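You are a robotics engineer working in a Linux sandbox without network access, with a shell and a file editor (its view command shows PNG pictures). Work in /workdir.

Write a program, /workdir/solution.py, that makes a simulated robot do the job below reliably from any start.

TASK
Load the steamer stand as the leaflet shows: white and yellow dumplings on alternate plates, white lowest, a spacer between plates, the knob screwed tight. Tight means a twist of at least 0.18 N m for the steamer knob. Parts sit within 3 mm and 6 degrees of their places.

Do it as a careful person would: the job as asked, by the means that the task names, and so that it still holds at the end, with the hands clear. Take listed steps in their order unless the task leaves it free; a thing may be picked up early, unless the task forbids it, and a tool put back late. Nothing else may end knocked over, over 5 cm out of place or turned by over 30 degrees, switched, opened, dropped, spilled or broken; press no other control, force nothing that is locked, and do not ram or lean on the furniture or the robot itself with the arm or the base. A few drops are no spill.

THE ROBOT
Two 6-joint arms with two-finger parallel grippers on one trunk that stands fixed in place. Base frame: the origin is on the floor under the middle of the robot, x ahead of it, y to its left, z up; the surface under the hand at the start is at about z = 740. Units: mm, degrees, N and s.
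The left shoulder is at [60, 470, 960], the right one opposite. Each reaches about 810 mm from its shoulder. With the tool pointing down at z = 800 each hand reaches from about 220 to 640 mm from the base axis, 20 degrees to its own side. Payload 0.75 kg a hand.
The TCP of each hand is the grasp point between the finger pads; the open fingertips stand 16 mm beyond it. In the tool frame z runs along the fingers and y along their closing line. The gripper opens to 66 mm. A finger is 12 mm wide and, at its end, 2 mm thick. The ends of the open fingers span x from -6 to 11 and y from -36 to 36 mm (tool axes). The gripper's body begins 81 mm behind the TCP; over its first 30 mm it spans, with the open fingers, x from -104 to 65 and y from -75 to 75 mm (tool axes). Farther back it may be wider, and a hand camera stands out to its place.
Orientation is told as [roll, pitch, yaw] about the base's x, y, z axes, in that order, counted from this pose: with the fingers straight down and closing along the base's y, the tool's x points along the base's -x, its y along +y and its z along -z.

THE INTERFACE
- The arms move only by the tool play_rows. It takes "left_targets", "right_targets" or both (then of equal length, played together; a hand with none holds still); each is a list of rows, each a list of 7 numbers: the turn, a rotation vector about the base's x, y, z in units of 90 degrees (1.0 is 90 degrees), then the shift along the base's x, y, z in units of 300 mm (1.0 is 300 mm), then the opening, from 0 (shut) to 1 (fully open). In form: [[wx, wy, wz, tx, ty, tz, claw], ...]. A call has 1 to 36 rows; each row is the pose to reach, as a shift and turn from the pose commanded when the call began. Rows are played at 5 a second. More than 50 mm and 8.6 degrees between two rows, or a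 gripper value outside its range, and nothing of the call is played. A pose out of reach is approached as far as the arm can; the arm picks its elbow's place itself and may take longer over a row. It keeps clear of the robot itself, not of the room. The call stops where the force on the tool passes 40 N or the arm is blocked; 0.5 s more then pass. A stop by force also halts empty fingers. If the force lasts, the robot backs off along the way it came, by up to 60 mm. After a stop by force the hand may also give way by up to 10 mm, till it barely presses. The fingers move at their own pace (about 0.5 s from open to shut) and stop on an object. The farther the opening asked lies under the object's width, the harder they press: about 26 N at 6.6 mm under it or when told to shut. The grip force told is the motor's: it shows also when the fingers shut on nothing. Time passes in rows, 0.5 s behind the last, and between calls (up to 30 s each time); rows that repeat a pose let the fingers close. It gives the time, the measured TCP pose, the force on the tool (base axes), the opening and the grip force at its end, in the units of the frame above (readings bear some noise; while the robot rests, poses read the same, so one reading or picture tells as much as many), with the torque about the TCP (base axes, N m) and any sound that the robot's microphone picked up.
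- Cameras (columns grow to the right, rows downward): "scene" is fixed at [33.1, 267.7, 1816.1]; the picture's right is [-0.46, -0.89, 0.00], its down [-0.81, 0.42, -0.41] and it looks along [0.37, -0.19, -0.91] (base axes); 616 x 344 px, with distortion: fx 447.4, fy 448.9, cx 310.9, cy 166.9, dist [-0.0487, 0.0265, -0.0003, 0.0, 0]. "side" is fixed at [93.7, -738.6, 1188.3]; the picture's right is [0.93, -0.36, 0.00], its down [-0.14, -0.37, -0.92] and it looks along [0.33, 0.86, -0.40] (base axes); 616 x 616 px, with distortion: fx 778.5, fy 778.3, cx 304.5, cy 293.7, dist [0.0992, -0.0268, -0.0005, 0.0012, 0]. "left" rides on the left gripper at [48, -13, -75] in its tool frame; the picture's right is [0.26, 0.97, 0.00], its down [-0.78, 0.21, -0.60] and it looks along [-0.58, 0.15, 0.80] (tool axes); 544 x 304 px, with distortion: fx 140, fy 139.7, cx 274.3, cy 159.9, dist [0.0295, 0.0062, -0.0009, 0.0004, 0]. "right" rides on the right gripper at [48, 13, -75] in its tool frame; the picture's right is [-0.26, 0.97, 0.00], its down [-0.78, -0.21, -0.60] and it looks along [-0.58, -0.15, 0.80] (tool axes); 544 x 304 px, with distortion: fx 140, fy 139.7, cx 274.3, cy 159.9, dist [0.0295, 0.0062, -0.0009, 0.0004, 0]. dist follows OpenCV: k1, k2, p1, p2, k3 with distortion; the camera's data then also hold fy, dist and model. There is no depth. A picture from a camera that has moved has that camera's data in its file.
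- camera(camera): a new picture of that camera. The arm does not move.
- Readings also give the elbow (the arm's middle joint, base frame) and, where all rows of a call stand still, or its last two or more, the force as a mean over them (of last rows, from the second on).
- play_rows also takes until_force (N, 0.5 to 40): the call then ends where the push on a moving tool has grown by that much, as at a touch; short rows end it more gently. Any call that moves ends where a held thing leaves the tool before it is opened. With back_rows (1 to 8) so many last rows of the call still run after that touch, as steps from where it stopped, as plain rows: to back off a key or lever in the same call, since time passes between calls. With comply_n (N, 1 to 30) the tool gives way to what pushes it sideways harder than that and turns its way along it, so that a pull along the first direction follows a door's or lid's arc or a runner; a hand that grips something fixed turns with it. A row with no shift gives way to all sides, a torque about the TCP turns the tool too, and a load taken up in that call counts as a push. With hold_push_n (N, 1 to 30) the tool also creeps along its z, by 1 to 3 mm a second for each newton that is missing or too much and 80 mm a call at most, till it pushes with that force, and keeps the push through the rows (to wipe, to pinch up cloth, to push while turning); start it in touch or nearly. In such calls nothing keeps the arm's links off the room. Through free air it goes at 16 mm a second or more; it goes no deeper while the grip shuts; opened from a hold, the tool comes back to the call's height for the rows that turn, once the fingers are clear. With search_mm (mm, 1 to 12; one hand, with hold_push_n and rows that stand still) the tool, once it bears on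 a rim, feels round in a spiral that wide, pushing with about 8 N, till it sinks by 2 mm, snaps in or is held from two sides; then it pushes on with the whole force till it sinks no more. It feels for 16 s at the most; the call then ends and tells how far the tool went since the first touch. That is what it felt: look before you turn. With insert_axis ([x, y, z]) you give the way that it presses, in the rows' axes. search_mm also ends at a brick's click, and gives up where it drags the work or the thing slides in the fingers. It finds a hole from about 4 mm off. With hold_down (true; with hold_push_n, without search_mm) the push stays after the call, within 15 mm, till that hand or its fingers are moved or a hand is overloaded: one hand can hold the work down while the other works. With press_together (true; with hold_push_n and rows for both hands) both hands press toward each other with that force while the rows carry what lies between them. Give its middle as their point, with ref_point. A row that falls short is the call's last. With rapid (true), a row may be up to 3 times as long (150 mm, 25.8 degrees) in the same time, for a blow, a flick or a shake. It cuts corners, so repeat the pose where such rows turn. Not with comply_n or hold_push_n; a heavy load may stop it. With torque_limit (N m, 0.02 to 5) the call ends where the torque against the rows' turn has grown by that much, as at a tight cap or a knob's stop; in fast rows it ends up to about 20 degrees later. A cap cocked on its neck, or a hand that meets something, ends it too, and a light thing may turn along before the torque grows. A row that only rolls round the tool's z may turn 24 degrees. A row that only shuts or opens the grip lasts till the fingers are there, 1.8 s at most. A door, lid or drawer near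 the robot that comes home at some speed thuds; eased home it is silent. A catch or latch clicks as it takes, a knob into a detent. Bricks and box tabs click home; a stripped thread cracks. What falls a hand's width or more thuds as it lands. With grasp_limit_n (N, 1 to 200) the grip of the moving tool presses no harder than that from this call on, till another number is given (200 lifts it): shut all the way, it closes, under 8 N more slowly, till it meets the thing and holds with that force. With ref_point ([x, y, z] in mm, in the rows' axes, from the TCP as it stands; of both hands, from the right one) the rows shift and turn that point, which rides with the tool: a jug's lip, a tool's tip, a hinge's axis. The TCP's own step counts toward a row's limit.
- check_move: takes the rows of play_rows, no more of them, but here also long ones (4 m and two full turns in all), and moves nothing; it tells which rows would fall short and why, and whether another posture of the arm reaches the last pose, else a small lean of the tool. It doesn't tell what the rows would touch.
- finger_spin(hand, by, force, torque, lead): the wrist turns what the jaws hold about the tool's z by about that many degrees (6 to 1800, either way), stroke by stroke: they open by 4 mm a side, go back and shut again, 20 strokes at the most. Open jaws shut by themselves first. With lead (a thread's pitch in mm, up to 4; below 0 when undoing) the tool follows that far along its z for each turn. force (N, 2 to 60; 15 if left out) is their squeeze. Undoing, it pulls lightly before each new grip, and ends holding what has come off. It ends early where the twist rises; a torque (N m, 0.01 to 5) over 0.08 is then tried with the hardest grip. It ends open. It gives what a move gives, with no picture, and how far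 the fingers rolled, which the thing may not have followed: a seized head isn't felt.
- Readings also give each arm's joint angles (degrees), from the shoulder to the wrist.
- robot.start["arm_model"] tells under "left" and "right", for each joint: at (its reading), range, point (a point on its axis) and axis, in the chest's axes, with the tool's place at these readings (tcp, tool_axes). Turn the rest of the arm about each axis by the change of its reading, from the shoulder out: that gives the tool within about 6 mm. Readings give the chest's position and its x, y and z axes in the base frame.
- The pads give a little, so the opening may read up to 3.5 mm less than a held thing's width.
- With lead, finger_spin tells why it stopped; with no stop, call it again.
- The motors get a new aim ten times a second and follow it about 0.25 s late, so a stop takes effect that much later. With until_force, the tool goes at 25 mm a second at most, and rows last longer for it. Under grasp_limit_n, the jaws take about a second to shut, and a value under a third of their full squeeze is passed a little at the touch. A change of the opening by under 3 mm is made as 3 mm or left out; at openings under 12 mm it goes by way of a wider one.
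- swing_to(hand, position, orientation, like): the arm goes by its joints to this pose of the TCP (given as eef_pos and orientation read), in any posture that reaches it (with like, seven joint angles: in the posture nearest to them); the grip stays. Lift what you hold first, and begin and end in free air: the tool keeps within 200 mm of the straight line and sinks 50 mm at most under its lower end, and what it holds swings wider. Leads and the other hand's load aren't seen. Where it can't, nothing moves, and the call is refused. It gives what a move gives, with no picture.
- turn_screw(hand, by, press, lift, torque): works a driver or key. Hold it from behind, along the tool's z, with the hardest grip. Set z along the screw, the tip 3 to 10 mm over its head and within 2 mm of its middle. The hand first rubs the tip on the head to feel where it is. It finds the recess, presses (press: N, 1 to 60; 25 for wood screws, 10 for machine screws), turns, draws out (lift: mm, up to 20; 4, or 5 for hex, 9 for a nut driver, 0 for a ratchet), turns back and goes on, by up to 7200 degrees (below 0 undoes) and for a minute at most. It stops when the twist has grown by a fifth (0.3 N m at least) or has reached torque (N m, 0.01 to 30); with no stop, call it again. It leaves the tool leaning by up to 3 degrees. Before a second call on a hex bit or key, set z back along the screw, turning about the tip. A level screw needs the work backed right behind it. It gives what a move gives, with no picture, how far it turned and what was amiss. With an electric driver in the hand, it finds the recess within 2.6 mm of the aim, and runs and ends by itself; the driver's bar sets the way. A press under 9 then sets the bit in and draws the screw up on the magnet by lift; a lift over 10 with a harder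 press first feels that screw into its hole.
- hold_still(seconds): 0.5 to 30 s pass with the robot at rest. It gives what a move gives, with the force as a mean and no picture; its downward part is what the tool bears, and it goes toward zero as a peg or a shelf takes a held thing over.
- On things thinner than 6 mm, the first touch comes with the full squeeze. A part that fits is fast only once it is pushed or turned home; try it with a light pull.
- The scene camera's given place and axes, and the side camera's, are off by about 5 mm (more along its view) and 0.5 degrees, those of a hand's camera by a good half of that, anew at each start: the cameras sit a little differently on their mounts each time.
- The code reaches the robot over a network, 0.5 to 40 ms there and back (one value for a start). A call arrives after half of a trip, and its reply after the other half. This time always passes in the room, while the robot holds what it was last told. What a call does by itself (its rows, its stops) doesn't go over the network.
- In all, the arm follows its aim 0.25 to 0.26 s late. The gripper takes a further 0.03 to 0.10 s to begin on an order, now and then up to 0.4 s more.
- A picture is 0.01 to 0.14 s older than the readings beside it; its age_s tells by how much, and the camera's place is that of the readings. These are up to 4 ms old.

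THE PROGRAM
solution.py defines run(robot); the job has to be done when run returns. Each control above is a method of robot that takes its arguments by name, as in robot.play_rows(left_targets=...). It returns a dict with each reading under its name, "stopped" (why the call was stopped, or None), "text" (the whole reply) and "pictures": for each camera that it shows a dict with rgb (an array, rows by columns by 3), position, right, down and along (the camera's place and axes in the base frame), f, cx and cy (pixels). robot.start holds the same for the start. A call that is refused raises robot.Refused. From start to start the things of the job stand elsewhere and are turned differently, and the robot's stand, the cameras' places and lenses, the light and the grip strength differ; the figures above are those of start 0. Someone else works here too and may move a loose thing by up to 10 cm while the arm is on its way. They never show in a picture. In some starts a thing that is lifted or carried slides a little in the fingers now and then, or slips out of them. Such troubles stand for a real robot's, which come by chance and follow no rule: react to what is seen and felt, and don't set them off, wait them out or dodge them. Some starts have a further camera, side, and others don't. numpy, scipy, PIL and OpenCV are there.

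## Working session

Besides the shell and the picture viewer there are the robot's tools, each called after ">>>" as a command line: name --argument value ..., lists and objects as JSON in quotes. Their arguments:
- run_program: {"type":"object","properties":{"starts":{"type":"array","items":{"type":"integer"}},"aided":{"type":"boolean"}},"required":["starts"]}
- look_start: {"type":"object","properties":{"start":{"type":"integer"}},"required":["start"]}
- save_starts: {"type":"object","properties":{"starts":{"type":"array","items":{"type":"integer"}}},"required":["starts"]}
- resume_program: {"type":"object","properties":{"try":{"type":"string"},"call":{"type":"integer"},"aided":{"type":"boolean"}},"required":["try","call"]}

Start 0 reads:
clock: 0.0
left_eef_pos: [328.6, 131.2, 1015.0]
left_orientation: [0.5, 0.5, -0.1]
left_contact_force: [-0.3, 0.4, -0.6]
left_ft_torque: [0.0, -0.03, -0.01]
left_grip_width: 65.9
left_grasp_force: 0.1
left_joint angles: [51.5, 15.0, 0.0, 78.7, 0.1, 86.9, 51.4]
left_elbow: [143.8, 364.1, 1233.9]
right_eef_pos: [322.0, -146.8, 1030.5]
right_orientation: [-0.5, 0.5, 0.1]
right_contact_force: [0.2, -0.1, 0.2]
right_ft_torque: [-0.01, -0.02, 0.0]
right_grip_width: 65.9
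right_grasp_force: 0.1
right_joint angles: [50.9, 11.6, 0.0, 80.6, 0.1, 88.5, 50.8]
right_elbow: [135.1, -377.8, 1242.1]
chest position: [0.1, -0.1, 960.1]
chest axes: [[1.0, 0.0, 0.0], [0.0, 1.0, 0.0], [0.0, 0.0, 1.0]]
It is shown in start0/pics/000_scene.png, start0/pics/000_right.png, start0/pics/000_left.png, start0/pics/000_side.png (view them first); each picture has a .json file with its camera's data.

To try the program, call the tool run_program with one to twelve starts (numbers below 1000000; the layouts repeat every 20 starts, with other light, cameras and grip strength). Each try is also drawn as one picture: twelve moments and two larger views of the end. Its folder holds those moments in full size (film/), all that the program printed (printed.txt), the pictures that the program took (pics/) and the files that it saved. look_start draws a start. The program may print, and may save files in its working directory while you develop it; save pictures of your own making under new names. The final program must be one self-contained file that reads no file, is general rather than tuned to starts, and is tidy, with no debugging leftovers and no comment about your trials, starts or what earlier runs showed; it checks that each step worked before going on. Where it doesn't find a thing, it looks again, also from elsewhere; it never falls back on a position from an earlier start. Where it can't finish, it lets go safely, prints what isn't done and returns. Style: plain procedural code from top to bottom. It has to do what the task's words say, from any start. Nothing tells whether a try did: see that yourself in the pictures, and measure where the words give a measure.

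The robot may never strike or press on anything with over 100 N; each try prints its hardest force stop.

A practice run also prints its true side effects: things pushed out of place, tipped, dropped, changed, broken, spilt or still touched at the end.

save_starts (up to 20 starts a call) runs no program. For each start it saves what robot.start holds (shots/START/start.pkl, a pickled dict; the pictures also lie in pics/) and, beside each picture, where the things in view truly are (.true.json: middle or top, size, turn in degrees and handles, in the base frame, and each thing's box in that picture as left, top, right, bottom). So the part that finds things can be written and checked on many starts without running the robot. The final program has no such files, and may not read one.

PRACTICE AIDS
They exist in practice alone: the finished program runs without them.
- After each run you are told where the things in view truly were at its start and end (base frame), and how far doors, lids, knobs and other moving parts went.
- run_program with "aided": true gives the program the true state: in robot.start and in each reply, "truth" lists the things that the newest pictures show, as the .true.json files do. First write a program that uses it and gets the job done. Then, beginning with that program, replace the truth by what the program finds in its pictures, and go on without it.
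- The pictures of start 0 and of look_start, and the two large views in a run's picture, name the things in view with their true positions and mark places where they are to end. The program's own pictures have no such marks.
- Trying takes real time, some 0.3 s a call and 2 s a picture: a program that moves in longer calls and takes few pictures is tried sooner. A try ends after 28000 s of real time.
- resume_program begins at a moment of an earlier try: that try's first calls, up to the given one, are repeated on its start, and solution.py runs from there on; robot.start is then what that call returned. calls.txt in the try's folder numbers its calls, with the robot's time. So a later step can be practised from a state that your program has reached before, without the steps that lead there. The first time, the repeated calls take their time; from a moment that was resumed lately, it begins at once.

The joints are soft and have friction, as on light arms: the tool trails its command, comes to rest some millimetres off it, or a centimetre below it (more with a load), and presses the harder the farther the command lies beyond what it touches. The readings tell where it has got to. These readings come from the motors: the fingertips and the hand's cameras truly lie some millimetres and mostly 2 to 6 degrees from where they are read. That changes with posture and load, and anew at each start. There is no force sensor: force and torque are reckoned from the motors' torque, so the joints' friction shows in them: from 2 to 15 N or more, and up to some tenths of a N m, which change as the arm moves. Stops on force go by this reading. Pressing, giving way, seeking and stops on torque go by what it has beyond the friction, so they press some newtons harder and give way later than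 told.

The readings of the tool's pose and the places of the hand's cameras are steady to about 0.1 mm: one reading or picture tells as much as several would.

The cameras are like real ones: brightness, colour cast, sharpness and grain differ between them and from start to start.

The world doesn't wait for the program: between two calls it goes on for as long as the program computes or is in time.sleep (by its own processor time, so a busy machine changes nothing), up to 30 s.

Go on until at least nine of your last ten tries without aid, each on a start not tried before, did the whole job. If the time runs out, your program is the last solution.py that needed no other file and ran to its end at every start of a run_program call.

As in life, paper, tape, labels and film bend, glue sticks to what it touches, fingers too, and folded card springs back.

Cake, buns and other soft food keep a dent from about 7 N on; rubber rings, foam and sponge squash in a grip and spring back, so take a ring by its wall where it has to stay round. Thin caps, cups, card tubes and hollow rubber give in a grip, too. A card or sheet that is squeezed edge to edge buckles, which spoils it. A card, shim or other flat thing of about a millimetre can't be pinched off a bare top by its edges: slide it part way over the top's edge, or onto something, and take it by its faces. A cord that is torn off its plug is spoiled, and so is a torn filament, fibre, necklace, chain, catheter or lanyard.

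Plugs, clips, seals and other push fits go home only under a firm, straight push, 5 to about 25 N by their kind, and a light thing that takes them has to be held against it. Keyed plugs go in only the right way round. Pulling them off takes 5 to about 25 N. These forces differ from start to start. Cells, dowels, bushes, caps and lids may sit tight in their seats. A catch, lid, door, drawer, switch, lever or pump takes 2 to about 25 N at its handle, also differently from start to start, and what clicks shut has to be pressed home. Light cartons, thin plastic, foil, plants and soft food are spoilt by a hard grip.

```bash
cd /workdir; ls -laR . | head -50; for f in start0/pics/*.json; do echo $f; cat $f; echo; done; nproc; free -g; python3 -c "import cv2, scipy, numpy; print(cv2.__version__, scipy.__version__, numpy.__version__)"
```

```text
.:
total 16
drwxr-xr-x  4 agent agent 4096 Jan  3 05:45 .
drwxr-xr-x 22 root  root  4096 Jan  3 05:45 ..
drwxr-xr-x  2 agent agent 4096 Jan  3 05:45 pics
drwxr-xr-x  3 agent agent 4096 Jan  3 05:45 start0

./pics:
total 8
drwxr-xr-x 2 agent agent 4096 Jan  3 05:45 .
drwxr-xr-x 4 agent agent 4096 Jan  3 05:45 ..

./start0:
total 12
drwxr-xr-x 3 agent agent 4096 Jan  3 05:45 .
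drwxr-xr-x 4 agent agent 4096 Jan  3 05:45 ..
drwxr-xr-x 2 agent agent 4096 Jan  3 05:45 pics

./start0/pics:
total 1360
drwxr-xr-x 2 agent agent   4096 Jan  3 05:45 .
drwxr-xr-x 3 agent agent   4096 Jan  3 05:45 ..
-rw-r--r-- 1 agent agent    271 Jan  1  1970 000_left.json
-rw-r--r-- 1 agent agent 261231 Jan  1  1970 000_left.png
-rw-r--r-- 1 agent agent    276 Jan  1  1970 000_right.json
-rw-r--r-- 1 agent agent 258188 Jan  1  1970 000_right.png
-rw-r--r-- 1 agent agent    271 Jan  1  1970 000_scene.json
-rw-r--r-- 1 agent agent 308018 Jan  1  1970 000_scene.png
-rw-r--r-- 1 agent agent    275 Jan  1  1970 000_side.json
-rw-r--r-- 1 agent agent 528408 Jan  1  1970 000_side.png
start0/pics/000_left.json
{"position": [281.1, 117.5, 1090.8], "right": [-0.2548, 0.967, 0.01], "down": [0.7798, 0.1994, 0.5934], "along": [0.5717, 0.1589, -0.8048], "f": 140.0, "cx": 274.3, "cy": 159.9, "fy": 139.7, "dist": [0.0295, 0.0062, -0.0009, 0.0004, 0], "model": "radial", "age_s": 0.073}
start0/pics/000_right.json
{"position": [275.9, -133.8, 1106.6], "right": [0.2538, 0.9672, -0.0102], "down": [0.781, -0.1987, 0.5922], "along": [0.5707, -0.1583, -0.8057], "f": 140.0, "cx": 274.3, "cy": 159.9, "fy": 139.7, "dist": [0.0295, 0.0062, -0.0009, 0.0004, 0], "model": "radial", "age_s": 0.104}
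start0/pics/000_scene.json
{"position": [33.1, 267.7, 1816.1], "right": [-0.4566, -0.8897, 0.0], "down": [-0.8099, 0.4156, -0.4139], "along": [0.3683, -0.189, -0.9103], "f": 447.4, "cx": 310.9, "cy": 166.9, "fy": 448.9, "dist": [-0.0487, 0.0265, -0.0003, 0.0, 0], "model": "radial", "age_s": 0.087}
start0/pics/000_side.json
{"position": [93.7, -738.6, 1188.3], "right": [0.9344, -0.3562, 0.0], "down": [-0.1415, -0.3712, -0.9177], "along": [0.3269, 0.8575, -0.3972], "f": 778.5, "cx": 304.5, "cy": 293.7, "fy": 778.3, "dist": [0.0992, -0.0268, -0.0005, 0.0012, 0], "model": "radial", "age_s": 0.099}
2
               total        used        free      shared  buff/cache   available
Mem:               3           0           3           0           0           3
Swap:              0           0           0
4.12.0 1.16.1 2.3.5
```

View /workdir/start0/pics/000_scene.png

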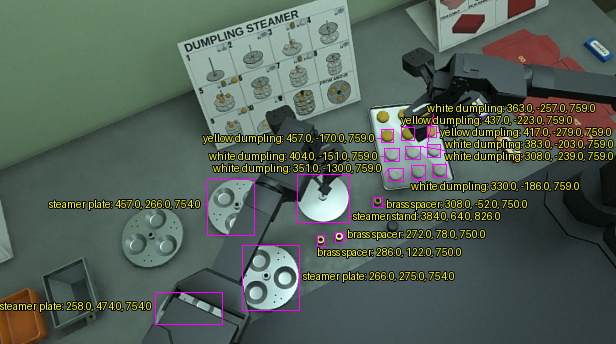

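View /workdir/start0/pics/000_side.png

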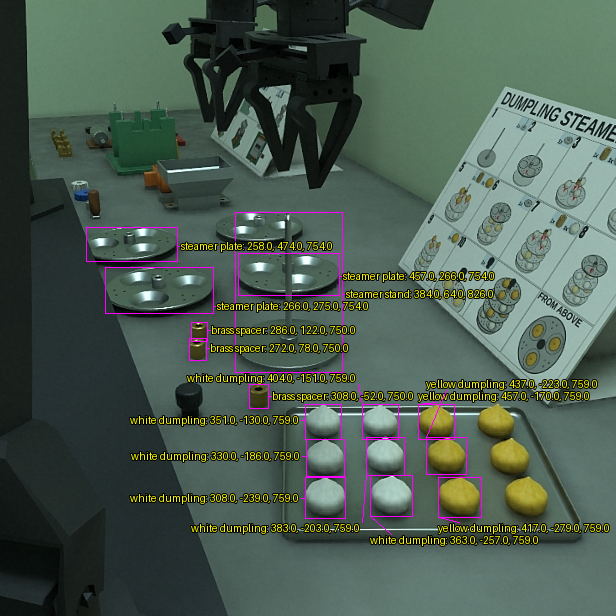

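View /workdir/start0/pics/000_left.png

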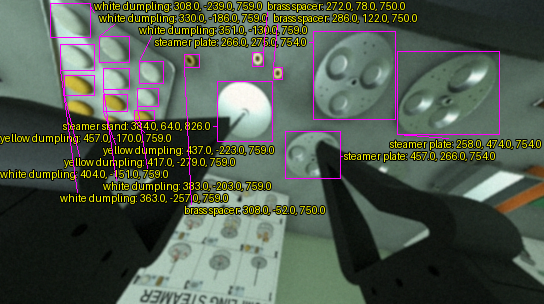

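View /workdir/start0/pics/000_right.png

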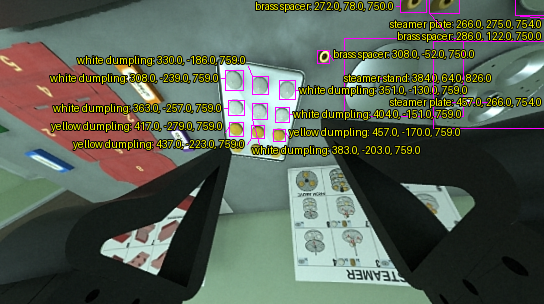

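>>> save_starts --starts '[0,1,2,3,4,5,6,7,8,9,10,11,12,13,14,15,16,17,18,19]'

```text
shots/0: start.pkl, pics/000_scene.true.json, pics/000_right.true.json, pics/000_left.true.json, pics/000_side.true.json
shots/1: start.pkl, pics/000_scene.true.json, pics/000_right.true.json, pics/000_left.true.json, pics/000_side.true.json
shots/2: start.pkl, pics/000_scene.true.json, pics/000_right.true.json, pics/000_left.true.json, pics/000_side.true.json
shots/3: start.pkl, pics/000_scene.true.json, pics/000_right.true.json, pics/000_left.true.json, pics/000_side.true.json
shots/4: start.pkl, pics/000_scene.true.json, pics/000_right.true.json, pics/000_left.true.json, pics/000_side.true.json
shots/5: start.pkl, pics/000_scene.true.json, pics/000_right.true.json, pics/000_left.true.json, pics/000_side.true.json
shots/6: start.pkl, pics/000_scene.true.json, pics/000_right.true.json, pics/000_left.true.json, pics/000_side.true.json
shots/7: start.pkl, pics/000_scene.true.json, pics/000_right.true.json, pics/000_left.true.json, pics/000_side.true.json
shots/8: start.pkl, pics/000_scene.true.json, pics/000_right.true.json, pics/000_left.true.json, pics/000_side.true.json
shots/9: start.pkl, pics/000_scene.true.json, pics/000_right.true.json, pics/000_left.true.json, pics/000_side.true.json
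shots/10: start.pkl, pics/000_scene.true.json, pics/000_right.true.json, pics/000_left.true.json, pics/000_side.true.json
shots/11: start.pkl, pics/000_scene.true.json, pics/000_right.true.json, pics/000_left.true.json, pics/000_side.true.json
shots/12: start.pkl, pics/000_scene.true.json, pics/000_right.true.json, pics/000_left.true.json, pics/000_side.true.json
shots/13: start.pkl, pics/000_scene.true.json, pics/000_right.true.json, pics/000_left.true.json, pics/000_side.true.json
shots/14: start.pkl, pics/000_scene.true.json, pics/000_right.true.json, pics/000_left.true.json, pics/000_side.true.json
shots/15: start.pkl, pics/000_scene.true.json, pics/000_right.true.json, pics/000_left.true.json, pics/000_side.true.json
shots/16: start.pkl, pics/000_scene.true.json, pics/000_right.true.json, pics/000_left.true.json, pics/000_side.true.json
shots/17: start.pkl, pics/000_scene.true.json, pics/000_right.true.json, pics/000_left.true.json, pics/000_side.true.json
shots/18: start.pkl, pics/000_scene.true.json, pics/000_right.true.json, pics/000_left.true.json, pics/000_side.true.json
shots/19: start.pkl, pics/000_scene.true.json, pics/000_right.true.json, pics/000_left.true.json, pics/000_side.true.json
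```

```bash
cd /workdir; ls shots/0 shots/0/pics; cat shots/0/pics/000_side.true.json; echo; python3 -c "
import pickle
d=pickle.load(open('shots/0/start.pkl','rb'))
for k,v in d.items():
    if k=='pictures':
        for c,p in v.items(): print(c,{a:(b if a!='rgb' else b.shape) for a,b in p.items()})
    else: print(k,repr(v))
"
```

```text
shots/0:
pics
start.pkl

shots/0/pics:
000_left.json
000_left.png
000_left.true.json
000_right.json
000_right.png
000_right.true.json
000_scene.json
000_scene.png
000_scene.true.json
000_side.json
000_side.png
000_side.true.json
{"time_s": 0.0, "things": [{"name": "steamer stand", "centre": [384.0, 64.0, 826.0], "size": [132.0, 132.0, 173.0], "yaw": -95.0, "tilt": 0, "foot_top_z": [740.0, 913.0], "box": [235, 212, 342, 372]}, {"name": "steamer plate", "centre": [266.0, 275.0, 754.0], "size": [151.0, 149.0, 29.0], "yaw": -90.0, "tilt": 0, "foot_top_z": [740.0, 769.0], "box": [105, 267, 213, 313]}, {"name": "white dumpling", "centre": [351.0, -130.0, 759.0], "size": [34.0, 33.0, 31.0], "yaw": 5.0, "tilt": 0, "foot_top_z": [744.0, 775.0], "box": [305, 404, 341, 439]}, {"name": "white dumpling", "centre": [330.0, -186.0, 759.0], "size": [34.0, 33.0, 31.0], "yaw": 31.0, "tilt": 0, "foot_top_z": [744.0, 775.0], "box": [306, 439, 344, 476]}, {"name": "white dumpling", "centre": [308.0, -239.0, 759.0], "size": [34.0, 33.0, 31.0], "yaw": -72.0, "tilt": 0, "foot_top_z": [744.0, 775.0], "box": [305, 477, 345, 518]}, {"name": "brass spacer", "centre": [286.0, 122.0, 750.0], "size": [19.0, 18.0, 20.0], "yaw": -115.0, "tilt": 0, "foot_top_z": [740.0, 760.0], "box": [191, 322, 207, 341]}, {"name": "steamer plate", "centre": [457.0, 266.0, 754.0], "size": [151.0, 149.0, 29.0], "yaw": -60.0, "tilt": 0, "foot_top_z": [740.0, 769.0], "box": [238, 253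, 339, 295]}, {"name": "yellow dumpling", "centre": [457.0, -170.0, 759.0], "size": [34.0, 33.0, 31.0], "yaw": -18.0, "tilt": 0, "foot_top_z": [744.0, 775.0], "box": [418, 404, 454, 439]}, {"name": "yellow dumpling", "centre": [437.0, -223.0, 759.0], "size": [34.0, 33.0, 31.0], "yaw": -177.0, "tilt": 0, "foot_top_z": [744.0, 775.0], "box": [426, 437, 466, 474]}, {"name": "yellow dumpling", "centre": [417.0, -279.0, 759.0], "size": [34.0, 33.0, 31.0], "yaw": 103.0, "tilt": 0, "foot_top_z": [744.0, 775.0], "box": [438, 477, 481, 517]}, {"name": "brass spacer", "centre": [272.0, 78.0, 750.0], "size": [19.0, 18.0, 20.0], "yaw": -75.0, "tilt": 0, "foot_top_z": [740.0, 760.0], "box": [189, 338, 206, 360]}, {"name": "steamer plate", "centre": [258.0, 474.0, 754.0], "size": [151.0, 149.0, 29.0], "yaw": -40.0, "tilt": 0, "foot_top_z": [740.0, 769.0], "box": [86, 227, 177, 261]}, {"name": "white dumpling", "centre": [404.0, -151.0, 759.0], "size": [34.0, 33.0, 31.0], "yaw": -142.0, "tilt": 0, "foot_top_z": [744.0, 775.0], "box": [362, 404, 398, 439]}, {"name": "white dumpling", "centre": [383.0, -203.0, 759.0], "size": [34.0, 33.0, 31.0], "yaw": -8.0, "tilt": 0, "foot_top_z": [744.0, 775.0], "box": [366, 437, 404, 475]}, {"name": "white dumpling", "centre": [363.0, -257.0, 759.0], "size": [34.0, 33.0, 31.0], "yaw": 32.0, "tilt": 0, "foot_top_z": [744.0, 775.0], "box": [370, 475, 412, 516]}, {"name": "brass spacer", "centre": [308.0, -52.0, 750.0], "size": [19.0, 18.0, 20.0], "yaw": -90.0, "tilt": 0, "foot_top_z": [740.0, 760.0], "box": [249, 384, 268, 408]}]}
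stopped None
text 'clock: 0.0\nleft_eef_pos: [328.6, 131.2, 1015.0]\nleft_orientation: [0.5, 0.5, -0.1]\nleft_contact_force: [-0.3, 0.4, -0.6]\nleft_ft_torque: [0.0, -0.03, -0.01]\nleft_grip_width: 65.9\nleft_grasp_force: 0.1\nleft_joint angles: [51.5, 15.0, 0.0, 78.7, 0.1, 86.9, 51.4]\nleft_elbow: [143.8, 364.1, 1233.9]\nright_eef_pos: [322.0, -146.8, 1030.5]\nright_orientation: [-0.5, 0.5, 0.1]\nright_contact_force: [0.2, -0.1, 0.2]\nright_ft_torque: [-0.01, -0.02, 0.0]\nright_grip_width: 65.9\nright_grasp_force: 0.1\nright_joint angles: [50.9, 11.6, 0.0, 80.6, 0.1, 88.5, 50.8]\nright_elbow: [135.1, -377.8, 1242.1]\nchest position: [0.1, -0.1, 960.1]\nchest axes: [[1.0, 0.0, 0.0], [0.0, 1.0, 0.0], [0.0, 0.0, 1.0]]'
clock 0.0
left_eef_pos [328.6, 131.2, 1015.0]
left_orientation [0.5, 0.5, -0.1]
left_contact_force [-0.3, 0.4, -0.6]
left_ft_torque [0.0, -0.03, -0.01]
left_grip_width 65.9
left_grasp_force 0.1
left_joint angles [51.5, 15.0, 0.0, 78.7, 0.1, 86.9, 51.4]
left_elbow [143.8, 364.1, 1233.9]
right_eef_pos [322.0, -146.8, 1030.5]
right_orientation [-0.5, 0.5, 0.1]
right_contact_force [0.2, -0.1, 0.2]
right_ft_torque [-0.01, -0.02, 0.0]
right_grip_width 65.9
right_grasp_force 0.1
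right_joint angles [50.9, 11.6, 0.0, 80.6, 0.1, 88.5, 50.8]
right_elbow [135.1, -377.8, 1242.1]
chest position [0.1, -0.1, 960.1]
chest axes [[1.0, 0.0, 0.0], [0.0, 1.0, 0.0], [0.0, 0.0, 1.0]]
scene {'position': array([  33.1,  267.7, 1816.1]), 'right': array([-0.4566, -0.8897,  0.    ]), 'down': array([-0.8099,  0.4156, -0.4139]), 'along': array([ 0.3683, -0.189 , -0.9103]), 'f': 447.4, 'cx': 310.9, 'cy': 166.9, 'fy': 448.9, 'dist': array([-0.0487,  0.0265, -0.0003,  0.    ,  0.    ]), 'model': 'radial', 'age_s': 0.087, 'rgb': (344, 616, 3)}
right {'position': array([ 275.9, -133.8, 1106.6]), 'right': array([ 0.2538,  0.9672, -0.0102]), 'down': array([ 0.781 , -0.1987,  0.5922]), 'along': array([ 0.5707, -0.1583, -0.8057]), 'f': 140.0, 'cx': 274.3, 'cy': 159.9, 'fy': 139.7, 'dist': array([ 0.0295,  0.0062, -0.0009,  0.0004,  0.    ]), 'model': 'radial', 'age_s': 0.104, 'rgb': (304, 544, 3)}
left {'position': array([ 281.1,  117.5, 1090.8]), 'right': array([-0.2548,  0.967 ,  0.01  ]), 'down': array([0.7798, 0.1994, 0.5934]), 'along': array([ 0.5717,  0.1589, -0.8048]), 'f': 140.0, 'cx': 274.3, 'cy': 159.9, 'fy': 139.7, 'dist': array([ 0.0295,  0.0062, -0.0009,  0.0004,  0.    ]), 'model': 'radial', 'age_s': 0.073, 'rgb': (304, 544, 3)}
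side {'position': array([  93.7, -738.6, 1188.3]), 'right': array([ 0.9344, -0.3562,  0.    ]), 'down': array([-0.1415, -0.3712, -0.9177]), 'along': array([ 0.3269,  0.8575, -0.3972]), 'f': 778.5, 'cx': 304.5, 'cy': 293.7, 'fy': 778.3, 'dist': array([ 0.0992, -0.0268, -0.0005,  0.0012,  0.    ]), 'model': 'radial', 'age_s': 0.099, 'rgb': (616, 616, 3)}
arm_model {'left': {'at': [51.53, 15.03, 0.0, 78.71, 0.08, 86.95, 51.35], 'range': [[-175.0, 175.0], [-104.0, 70.0], [0.0, 0.0], [2.0, 178.0], [-175.0, 175.0], [-105.0, 126.0], [-175.0, 175.0]], 'point': [[60.0, 470.0, -48.0], [60.0, 470.0, 0.0], [60.0, 470.0, 0.0], [144.2, 364.1, 274.3], [268.3, 207.8, 261.2], [330.4, 129.7, 254.7], [329.5, 130.6, 150.0]], 'axis': [[0.0, 0.0, -1.0], [0.7829, 0.6222, 0.0], [0.0, 0.0, 0.0], [0.7829, 0.6222, 0.0], [-0.6208, 0.7812, 0.0653], [0.7828, 0.6222, -0.0014], [0.0086, -0.0086, 0.9999]], 'slides': [False, False, False, False, False, False, False], 'tcp': [328.8, 131.4, 55.0], 'tool_axes': [[-1.0, 0.0021, 0.0079], [0.0022, 1.0, 0.0085], [-0.0078, 0.0085, -0.9999]]}, 'right': {'at': [50.92, 11.62, 0.0, 80.62, 0.14, 88.49, 50.78], 'range': [[-175.0, 175.0], [-104.0, 70.0], [0.0, 0.0], [2.0, 178.0], [-175.0, 175.0], [-105.0, 126.0], [-175.0, 175.0]], 'point': [[60.0, -470.0, -48.1], [60.0, -470.0, 0.0], [60.0, -470.0, 0.0], [134.9, -377.8, 281.9], [260.9, -222.7, 274.0], [323.9, -145.1, 270.1], [322.8, -146.0, 165.4]], 'axis': [[0.0, 0.0, 1.0], [-0.7762, 0.6305, 0.0], [0.0, 0.0, 0.0], [-0.7762, 0.6305, 0.0], [0.63, 0.7756, -0.0391], [-0.7762, 0.6305, 0.0025], [-0.0099, -0.0083, -0.9999]], 'slides': [False, False, False, False, False, False, False], 'tcp': [322.0, -146.8, 70.4], 'tool_axes': [[-1.0, -0.0015, 0.0091], [-0.0016, 1.0, -0.0083], [-0.0091, -0.0083, -0.9999]]}}
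```

```bash
cd /workdir; mkdir -p v; cat > lib0.py <<'E'
import pickle, json, glob, numpy as np, cv2
def load(s):
    return pickle.load(open(f'shots/{s}/start.pkl','rb'))
def truth(s):
    out=[]
    for f in glob.glob(f'shots/{s}/pics/*.true.json'):
        for t in json.load(open(f))['things']:
            if not any(o['name']==t['name'] and o['centre']==t['centre'] for o in out): out.append(t)
    return out
E
python3 -c "
from lib0 import *
for s in range(20):
    d=load(s); T=truth(s)
    print('== start',s, d['left_eef_pos'], d['right_eef_pos'], d['chest position'], list(d['pictures']), d['pictures']['scene']['position'], d['pictures']['scene']['f'], d['pictures']['side']['position'],d['pictures']['left']['f'])
    for n in sorted(set(t['name'] for t in T)):
        L=[t for t in T if t['name']==n]
        print('  ',n,L[0]['size'],L[0].get('foot_top_z'),[(int(t['centre'][0]),int(t['centre'][1]))+((int(t['yaw']),) if 'plate' in n else ()) for t in L])
ims=[load(s)['pictures']['scene']['rgb'] for s in range(20)]
for k in range(0,20,6):
    L=ims[k:k+6]
    while len(L)<6: L.append(L[0]*0)
    cv2.imwrite(f'v/sc{k}.png',np.vstack([np.hstack(L[i:i+2]) for i in (0,2,4)])[...,::-1])
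"
```

```text
== start 0 [328.6, 131.2, 1015.0] [322.0, -146.8, 1030.5] [0.1, -0.1, 960.1] ['scene', 'right', 'left', 'side'] [  33.1  267.7 1816.1] 447.4 [  93.7 -738.6 1188.3] 140.0
   brass spacer [19.0, 18.0, 20.0] [740.0, 760.0] [(286, 122), (272, 78), (308, -52)]
   steamer plate [151.0, 149.0, 29.0] [740.0, 769.0] [(266, 275, -90), (457, 266, -60), (258, 474, -40)]
   steamer stand [132.0, 132.0, 173.0] [740.0, 913.0] [(384, 64)]
   white dumpling [34.0, 33.0, 31.0] [744.0, 775.0] [(351, -130), (330, -186), (308, -239), (404, -151), (383, -203), (363, -257)]
   yellow dumpling [34.0, 33.0, 31.0] [744.0, 775.0] [(457, -170), (437, -223), (417, -279)]
== start 1 [279.1, 80.2, 1052.8] [445.8, -294.9, 1021.2] [-0.1, -0.1, 959.9] ['scene', 'right', 'left', 'side'] [-3.0000e-01 -2.3100e+01  1.7892e+03] 384.7 [  55.9 -757.1 1227. ] 140.0
   brass spacer [19.0, 18.0, 20.0] [740.0, 760.0] [(324, -8), (278, 60), (269, 20)]
   steamer plate [151.0, 149.0, 29.0] [740.0, 769.0] [(308, 213, -86), (508, 229, -71), (316, 405, -40)]
   steamer stand [132.0, 132.0, 173.0] [740.0, 913.0] [(471, 15)]
   white dumpling [34.0, 33.0, 31.0] [744.0, 775.0] [(326, -209), (332, -268), (337, -325), (382, -203), (388, -259), (394, -316)]
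   yellow dumpling [34.0, 33.0, 31.0] [744.0, 775.0] [(438, -196), (445, -253), (452, -311)]
== start 2 [329.9, 129.9, 1014.8] [314.3, -163.2, 1043.6] [0.1, 0.1, 960.0] ['scene', 'right', 'left', 'side'] [ 170.3  213.5 1849.1] 346.1 [  55.  -731.5 1253.5] 140.0
   brass spacer [19.0, 18.0, 20.0] [740.0, 760.0] [(285, 110), (358, 76), (393, -90)]
   steamer plate [151.0, 149.0, 29.0] [740.0, 769.0] [(366, 225, -90), (569, 211, -72), (366, 405, -40)]
   steamer stand [132.0, 132.0, 173.0] [740.0, 913.0] [(516, 1)]
   white dumpling [34.0, 33.0, 31.0] [744.0, 775.0] [(351, -174), (345, -233), (338, -290), (407, -180), (401, -236), (395, -293)]
   yellow dumpling [34.0, 33.0, 31.0] [744.0, 775.0] [(463, -185), (458, -241), (453, -300)]
== start 3 [337.3, 108.2, 1008.7] [305.8, -179.9, 1071.5] [-0.0, 0.0, 959.9] ['scene', 'right', 'left', 'side'] [ 702.4   58.8 1815.2] 447.4 [  29.9  924.2 1194.9] 140.0
   brass spacer [19.0, 18.0, 20.0] [740.0, 760.0] [(267, 94), (305, 35), (262, 25)]
   steamer plate [151.0, 149.0, 29.0] [740.0, 769.0] [(298, 212, -95), (498, 225, -65), (308, 422, -37)]
   steamer stand [132.0, 132.0, 173.0] [740.0, 913.0] [(459, 15)]
   white dumpling [34.0, 33.0, 31.0] [744.0, 775.0] [(381, -208), (386, -268), (390, -325), (438, -204), (442, -260), (446, -318)]
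   yellow dumpling [34.0, 33.0, 31.0] [744.0, 775.0] [(494, -199), (499, -255), (505, -314)]
== start 4 [353.3, 19.1, 955.1] [453.7, -381.5, 984.2] [-0.1, 0.2, 959.8] ['scene', 'right', 'left', 'side'] [ -67.8 -241.7 2109.1] 446.8 [  93. -822. 1210.] 140.0
   brass spacer [19.0, 18.0, 20.0] [740.0, 760.0] [(264, 66), (254, 2), (236, -40)]
   steamer plate [151.0, 149.0, 29.0] [740.0, 769.0] [(316, 175, -90), (527, 185, -82), (316, 355, -40)]
   steamer stand [132.0, 132.0, 173.0] [740.0, 913.0] [(448, -59)]
   white dumpling [34.0, 33.0, 31.0] [744.0, 775.0] [(341, -274), (345, -334), (348, -391), (397, -271), (401, -327), (405, -384)]
   yellow dumpling [34.0, 33.0, 31.0] [744.0, 775.0] [(453, -266), (458, -322), (463, -381)]
== start 5 [280.0, 77.5, 1078.0] [414.8, -270.0, 1014.3] [0.0, 0.0, 959.9] ['scene', 'right', 'left', 'side'] [  87.   371.4 2131.5] 447.4 [ 128.9  948.8 1095.5] 140.0
   brass spacer [19.0, 18.0, 20.0] [740.0, 760.0] [(397, 38), (414, 94), (329, 57)]
   steamer plate [151.0, 149.0, 29.0] [740.0, 769.0] [(366, 225, -90), (561, 222, -75), (366, 405, -40)]
   steamer stand [132.0, 132.0, 173.0] [740.0, 913.0] [(520, 22)]
   white dumpling [34.0, 33.0, 31.0] [744.0, 775.0] [(379, -214), (376, -273), (372, -330), (435, -217), (432, -273), (429, -330)]
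   yellow dumpling [34.0, 33.0, 31.0] [744.0, 775.0] [(492, -219), (489, -275), (487, -334)]
== start 6 [286.2, 49.7, 1068.5] [442.3, -345.2, 1037.4] [-0.2, 0.0, 959.7] ['scene', 'right', 'left', 'side'] [  77.5  143.9 2179.4] 447.4 [ 140.2 -845.7 1177.3] 140.0
   brass spacer [19.0, 18.0, 20.0] [740.0, 760.0] [(333, 16), (431, -49), (396, 35)]
   steamer plate [151.0, 149.0, 29.0] [740.0, 769.0] [(416, 175, -90), (598, 175, -65), (411, 383, -44)]
   steamer stand [132.0, 132.0, 173.0] [740.0, 913.0] [(546, -39)]
   white dumpling [34.0, 33.0, 31.0] [744.0, 775.0] [(446, -287), (472, -341), (495, -393), (497, -263), (521, -314), (546, -366)]
   yellow dumpling [34.0, 33.0, 31.0] [744.0, 775.0] [(548, -238), (572, -289), (599, -341)]
== start 7 [271.5, 103.0, 1069.0] [380.7, -263.6, 1016.9] [0.1, -0.1, 959.9] ['scene', 'right', 'left', 'side'] [   6.7  150.1 2168. ] 447.4 [ 219.4 1005.  1190.2] 140.0
   brass spacer [19.0, 18.0, 20.0] [740.0, 760.0] [(301, 84), (372, 111), (359, 26)]
   steamer plate [151.0, 149.0, 29.0] [740.0, 769.0] [(366, 225, -90), (548, 225, -65), (365, 442, -40)]
   steamer stand [132.0, 132.0, 173.0] [740.0, 913.0] [(489, 14)]
   white dumpling [34.0, 33.0, 31.0] [744.0, 775.0] [(331, -194), (340, -253), (346, -310), (387, -187), (395, -243), (402, -300)]
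   yellow dumpling [34.0, 33.0, 31.0] [744.0, 775.0] [(443, -178), (451, -234), (460, -293)]
== start 8 [279.0, 80.2, 1062.0] [353.5, -223.5, 1049.9] [-0.1, -0.0, 959.9] ['scene', 'right', 'left', 'side'] [ 240.5   25.  1817.2] 432.8 [ 152.9 -796.5 1089.9] 140.0
   brass spacer [19.0, 18.0, 20.0] [740.0, 760.0] [(328, -49), (416, -67), (398, 30)]
   steamer plate [151.0, 149.0, 29.0] [740.0, 769.0] [(416, 175, -90), (598, 175, -65), (414, 361, -36)]
   steamer stand [132.0, 132.0, 173.0] [740.0, 913.0] [(524, -31)]
   white dumpling [34.0, 33.0, 31.0] [744.0, 775.0] [(503, -198), (483, -254), (463, -307), (556, -217), (537, -270), (517, -324)]
   yellow dumpling [34.0, 33.0, 31.0] [744.0, 775.0] [(610, -235), (591, -289), (572, -345)]
== start 9 [354.2, 16.4, 1001.1] [420.2, -357.1, 1037.9] [0.2, -0.1, 959.8] ['scene', 'right', 'left', 'side'] [ 185.1   43.7 1839.9] 447.4 [  -2.5 -787.4 1177.7] 140.0
   brass spacer [19.0, 18.0, 20.0] [740.0, 760.0] [(245, 15), (311, -24), (340, -149)]
   steamer plate [151.0, 149.0, 29.0] [740.0, 769.0] [(308, 171, -93), (498, 175, -65), (316, 354, -37)]
   steamer stand [132.0, 132.0, 173.0] [740.0, 913.0] [(419, -40)]
   white dumpling [34.0, 33.0, 31.0] [744.0, 775.0] [(363, -259), (352, -318), (340, -373), (419, -270), (408, -325), (397, -381)]
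   yellow dumpling [34.0, 33.0, 31.0] [744.0, 775.0] [(474, -280), (464, -335), (454, -393)]
== start 10 [327.6, 134.3, 994.7] [368.8, -196.3, 1004.7] [-0.3, -0.1, 960.0] ['scene', 'right', 'left', 'side'] [ 278.6   78.5 1838.6] 341.3 [ 113.7 -674.4 1159.9] 140.0
   brass spacer [19.0, 18.0, 20.0] [740.0, 760.0] [(339, 162), (441, 122), (368, 96)]
   steamer plate [151.0, 149.0, 29.0] [740.0, 769.0] [(416, 275, -90), (605, 241, -66), (413, 476, -38)]
   steamer stand [132.0, 132.0, 173.0] [740.0, 913.0] [(572, 56)]
   white dumpling [34.0, 33.0, 31.0] [744.0, 775.0] [(498, -120), (487, -179), (475, -234), (553, -131), (542, -186), (532, -242)]
   yellow dumpling [34.0, 33.0, 31.0] [744.0, 775.0] [(609, -140), (599, -196), (589, -254)]
== start 11 [287.8, -29.5, 955.0] [351.8, -424.8, 1021.9] [0.1, 0.0, 959.7] ['scene', 'right', 'left', 'side'] [ -20.6  171.6 2128.8] 447.4 [ 120.4 -946.9 1205.2] 140.0
   brass spacer [19.0, 18.0, 20.0] [740.0, 760.0] [(301, -42), (428, -34), (330, -170)]
   steamer plate [151.0, 149.0, 29.0] [740.0, 769.0] [(366, 75, -90), (593, 59, -82), (362, 267, -40)]
   steamer stand [132.0, 132.0, 173.0] [740.0, 913.0] [(503, -145)]
   white dumpling [34.0, 33.0, 31.0] [744.0, 775.0] [(343, -408), (366, -463), (387, -516), (395, -386), (416, -439), (438, -492)]
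   yellow dumpling [34.0, 33.0, 31.0] [744.0, 775.0] [(447, -364), (469, -416), (493, -470)]
== start 12 [344.6, 80.1, 1009.0] [354.7, -222.2, 1026.3] [0.0, -0.2, 959.9] ['scene', 'right', 'left', 'side'] [ 620.5 -102.2 1862.5] 369.0 [  21.5 -748.4 1185.2] 140.0
   brass spacer [19.0, 18.0, 20.0] [740.0, 760.0] [(294, 20), (319, 100), (361, 50)]
   steamer plate [151.0, 149.0, 29.0] [740.0, 769.0] [(366, 225, -90), (548, 225, -65), (366, 436, -41)]
   steamer stand [132.0, 132.0, 173.0] [740.0, 913.0] [(472, 29)]
   white dumpling [34.0, 33.0, 31.0] [744.0, 775.0] [(384, -237), (413, -289), (438, -340), (434, -210), (461, -260), (488, -311)]
   yellow dumpling [34.0, 33.0, 31.0] [744.0, 775.0] [(483, -183), (511, -232), (539, -284)]
== start 13 [286.0, 48.6, 1043.5] [441.9, -372.7, 1023.4] [-0.1, 0.1, 960.1] ['scene', 'right', 'left', 'side'] [ 353.7   77.6 2209.5] 447.4 [ 183.2  905.2 1163.1] 140.0
   brass spacer [19.0, 18.0, 20.0] [740.0, 760.0] [(341, 41), (408, -15), (338, -53)]
   steamer plate [151.0, 149.0, 29.0] [740.0, 769.0] [(407, 166, -84), (622, 159, -65), (405, 355, -40)]
   steamer stand [132.0, 132.0, 173.0] [740.0, 913.0] [(530, -54)]
   white dumpling [34.0, 33.0, 31.0] [744.0, 775.0] [(430, -238), (418, -296), (405, -351), (486, -250), (473, -305), (461, -361)]
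   yellow dumpling [34.0, 33.0, 31.0] [744.0, 775.0] [(541, -261), (530, -316), (518, -374)]
== start 14 [347.5, 68.9, 1035.7] [342.2, -240.7, 1036.3] [0.0, 0.0, 959.8] ['scene', 'right', 'left', 'side'] [ 285.9   64.9 1872.5] 323.0 [  38.6 -762.  1286. ] 140.0
   brass spacer [19.0, 18.0, 20.0] [740.0, 760.0] [(264, 55), (305, 55), (249, -22)]
   steamer plate [151.0, 149.0, 29.0] [740.0, 769.0] [(306, 169, -94), (513, 164, -70), (310, 384, -40)]
   steamer stand [132.0, 132.0, 173.0] [740.0, 913.0] [(426, -49)]
   white dumpling [34.0, 33.0, 31.0] [744.0, 775.0] [(407, -224), (381, -277), (355, -328), (458, -249), (433, -299), (408, -351)]
   yellow dumpling [34.0, 33.0, 31.0] [744.0, 775.0] [(509, -273), (485, -324), (460, -377)]
== start 15 [381.2, 171.6, 982.3] [360.6, -211.5, 1011.0] [-0.0, -0.0, 960.1] ['scene', 'right', 'left', 'side'] [ -43.6  218.1 2105.4] 447.4 [ 302.6  957.6 1259.2] 140.0
   brass spacer [19.0, 18.0, 20.0] [740.0, 760.0] [(369, 123), (440, -78), (424, 23)]
   steamer plate [151.0, 149.0, 29.0] [740.0, 769.0] [(416, 225, -90), (604, 220, -71), (415, 429, -45)]
   steamer stand [132.0, 132.0, 173.0] [740.0, 913.0] [(550, 32)]
   white dumpling [34.0, 33.0, 31.0] [744.0, 775.0] [(455, -188), (443, -246), (430, -301), (510, -200), (498, -255), (486, -311)]
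   yellow dumpling [34.0, 33.0, 31.0] [744.0, 775.0] [(565, -210), (554, -266), (543, -324)]
== start 16 [323.8, 143.5, 1021.1] [323.3, -144.7, 1025.5] [-0.2, -0.1, 960.0] ['scene', 'right', 'left', 'side'] [-178.3   75.1 2073.9] 447.4 [  95.7  952.3 1234.1] 140.0
   brass spacer [19.0, 18.0, 20.0] [740.0, 760.0] [(265, 65), (316, 69), (222, -9)]
   steamer plate [151.0, 149.0, 29.0] [740.0, 769.0] [(266, 225, -90), (454, 226, -71), (266, 405, -40)]
   steamer stand [132.0, 132.0, 173.0] [740.0, 913.0] [(419, 24)]
   white dumpling [34.0, 33.0, 31.0] [744.0, 775.0] [(309, -120), (307, -180), (303, -236), (366, -123), (363, -179), (360, -236)]
   yellow dumpling [34.0, 33.0, 31.0] [744.0, 775.0] [(422, -124), (420, -181), (419, -240)]
== start 17 [330.8, 126.2, 1030.3] [300.5, -742.0, 994.7] [-0.1, -0.0, 959.9] ['scene', 'right', 'left', 'side'] [ 212.2  -11.2 1973.8] 425.8 [ 248.9  888.1 1211.3] 140.0
   brass spacer [19.0, 18.0, 20.0] [740.0, 760.0] [(462, -64), (359, 19), (452, 25)]
   steamer plate [151.0, 149.0, 29.0] [740.0, 769.0] [(416, 175, -90), (594, 171, -70), (416, 355, -40)]
   steamer stand [132.0, 132.0, 173.0] [740.0, 913.0] [(566, -9)]
   white dumpling [34.0, 33.0, 31.0] [744.0, 775.0] [(478, -149), (480, -209), (481, -265), (535, -148), (536, -204), (538, -261)]
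   yellow dumpling [34.0, 33.0, 31.0] [744.0, 775.0] [(591, -145), (593, -201), (596, -260)]
== start 18 [280.6, 74.9, 1069.6] [346.4, -233.6, 1000.2] [0.1, -0.1, 959.9] ['scene', 'right', 'left', 'side'] [ 632.4  199.7 1804.8] 361.5 [ 158.5  870.5 1278.8] 140.0
   brass spacer [19.0, 18.0, 20.0] [740.0, 760.0] [(250, 35), (356, -39), (326, -87)]
   steamer plate [151.0, 149.0, 29.0] [740.0, 769.0] [(316, 175, -90), (503, 173, -64), (316, 355, -40)]
   steamer stand [132.0, 132.0, 173.0] [740.0, 913.0] [(484, -32)]
   white dumpling [34.0, 33.0, 31.0] [744.0, 775.0] [(392, -216), (399, -276), (404, -332), (448, -210), (454, -266), (460, -323)]
   yellow dumpling [34.0, 33.0, 31.0] [744.0, 775.0] [(504, -203), (511, -259), (518, -318)]
== start 19 [318.1, 156.2, 1060.4] [370.8, -194.1, 996.2] [-0.1, 0.2, 960.2] ['scene', 'right', 'left', 'side'] [  39.5  215.3 1804.5] 447.4 [   94.  -1087.1  1233.6] 140.0
   brass spacer [19.0, 18.0, 20.0] [740.0, 760.0] [(382, 66), (384, 112), (390, -32)]
   steamer plate [151.0, 149.0, 29.0] [740.0, 769.0] [(360, 263, -92), (547, 264, -70), (353, 468, -40)]
   steamer stand [132.0, 132.0, 173.0] [740.0, 913.0] [(514, 45)]
   white dumpling [34.0, 33.0, 31.0] [744.0, 775.0] [(371, -128), (349, -184), (328, -237), (423, -149), (403, -202), (382, -255)]
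   yellow dumpling [34.0, 33.0, 31.0] [744.0, 775.0] [(476, -169), (456, -222), (436, -277)]
```

View /workdir/v/sc0.png

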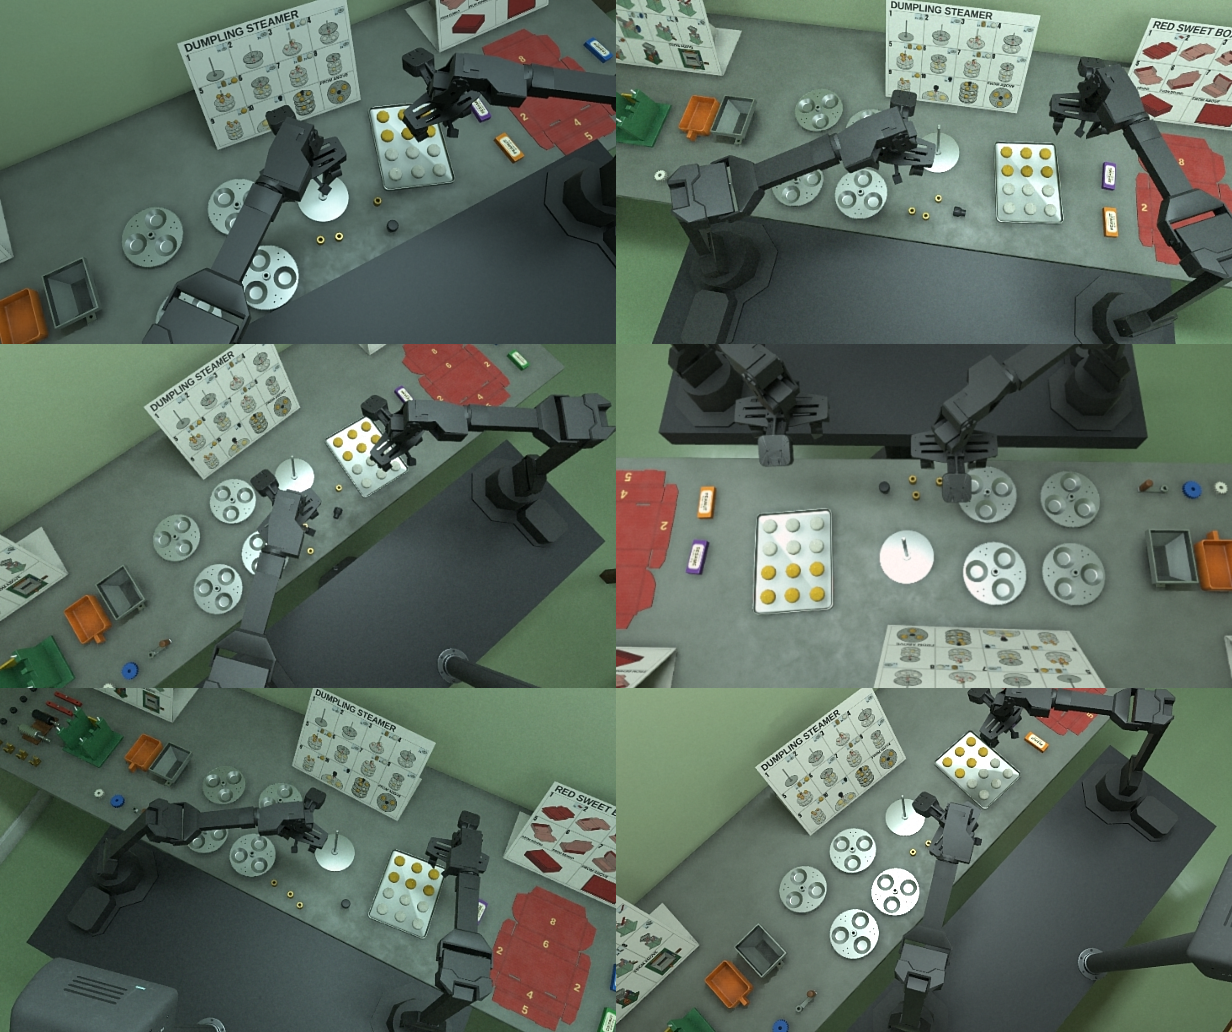

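```bash
cd /workdir; python3 -c "
from lib0 import *
ims=[load(s)['pictures']['side']['rgb'] for s in range(20)]
cv2.imwrite('v/sides.png',np.vstack([np.hstack([cv2.resize(i,(308,308),interpolation=cv2.INTER_AREA) for i in ims[k:k+5]]) for k in range(0,20,5)])[...,::-1])
"
```

```text
(no output)
```

View /workdir/v/sides.png

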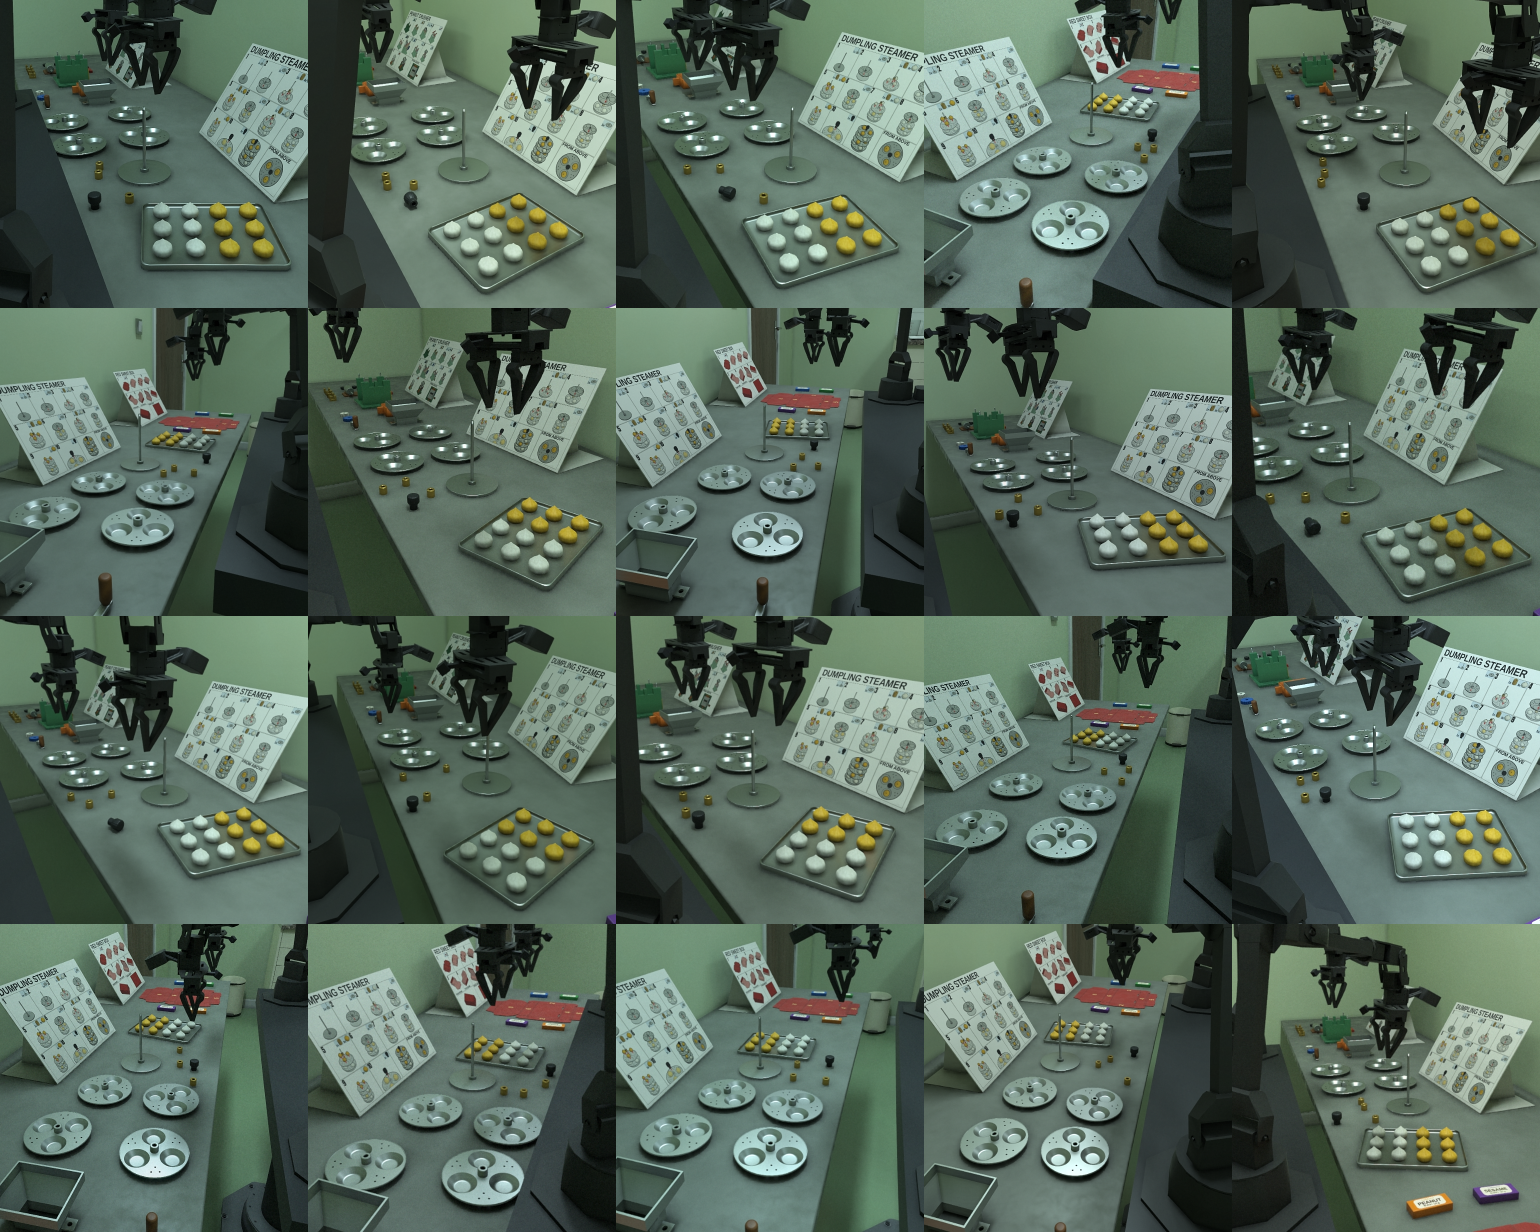

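```bash
cd /workdir; python3 -c "
from lib0 import *
im=load(14)['pictures']['side']['rgb']
cv2.imwrite('v/a.png',cv2.resize(im[60:360,330:616],None,fx=4,fy=4,interpolation=cv2.INTER_CUBIC)[...,::-1])
"
```

```text
(no output)
```

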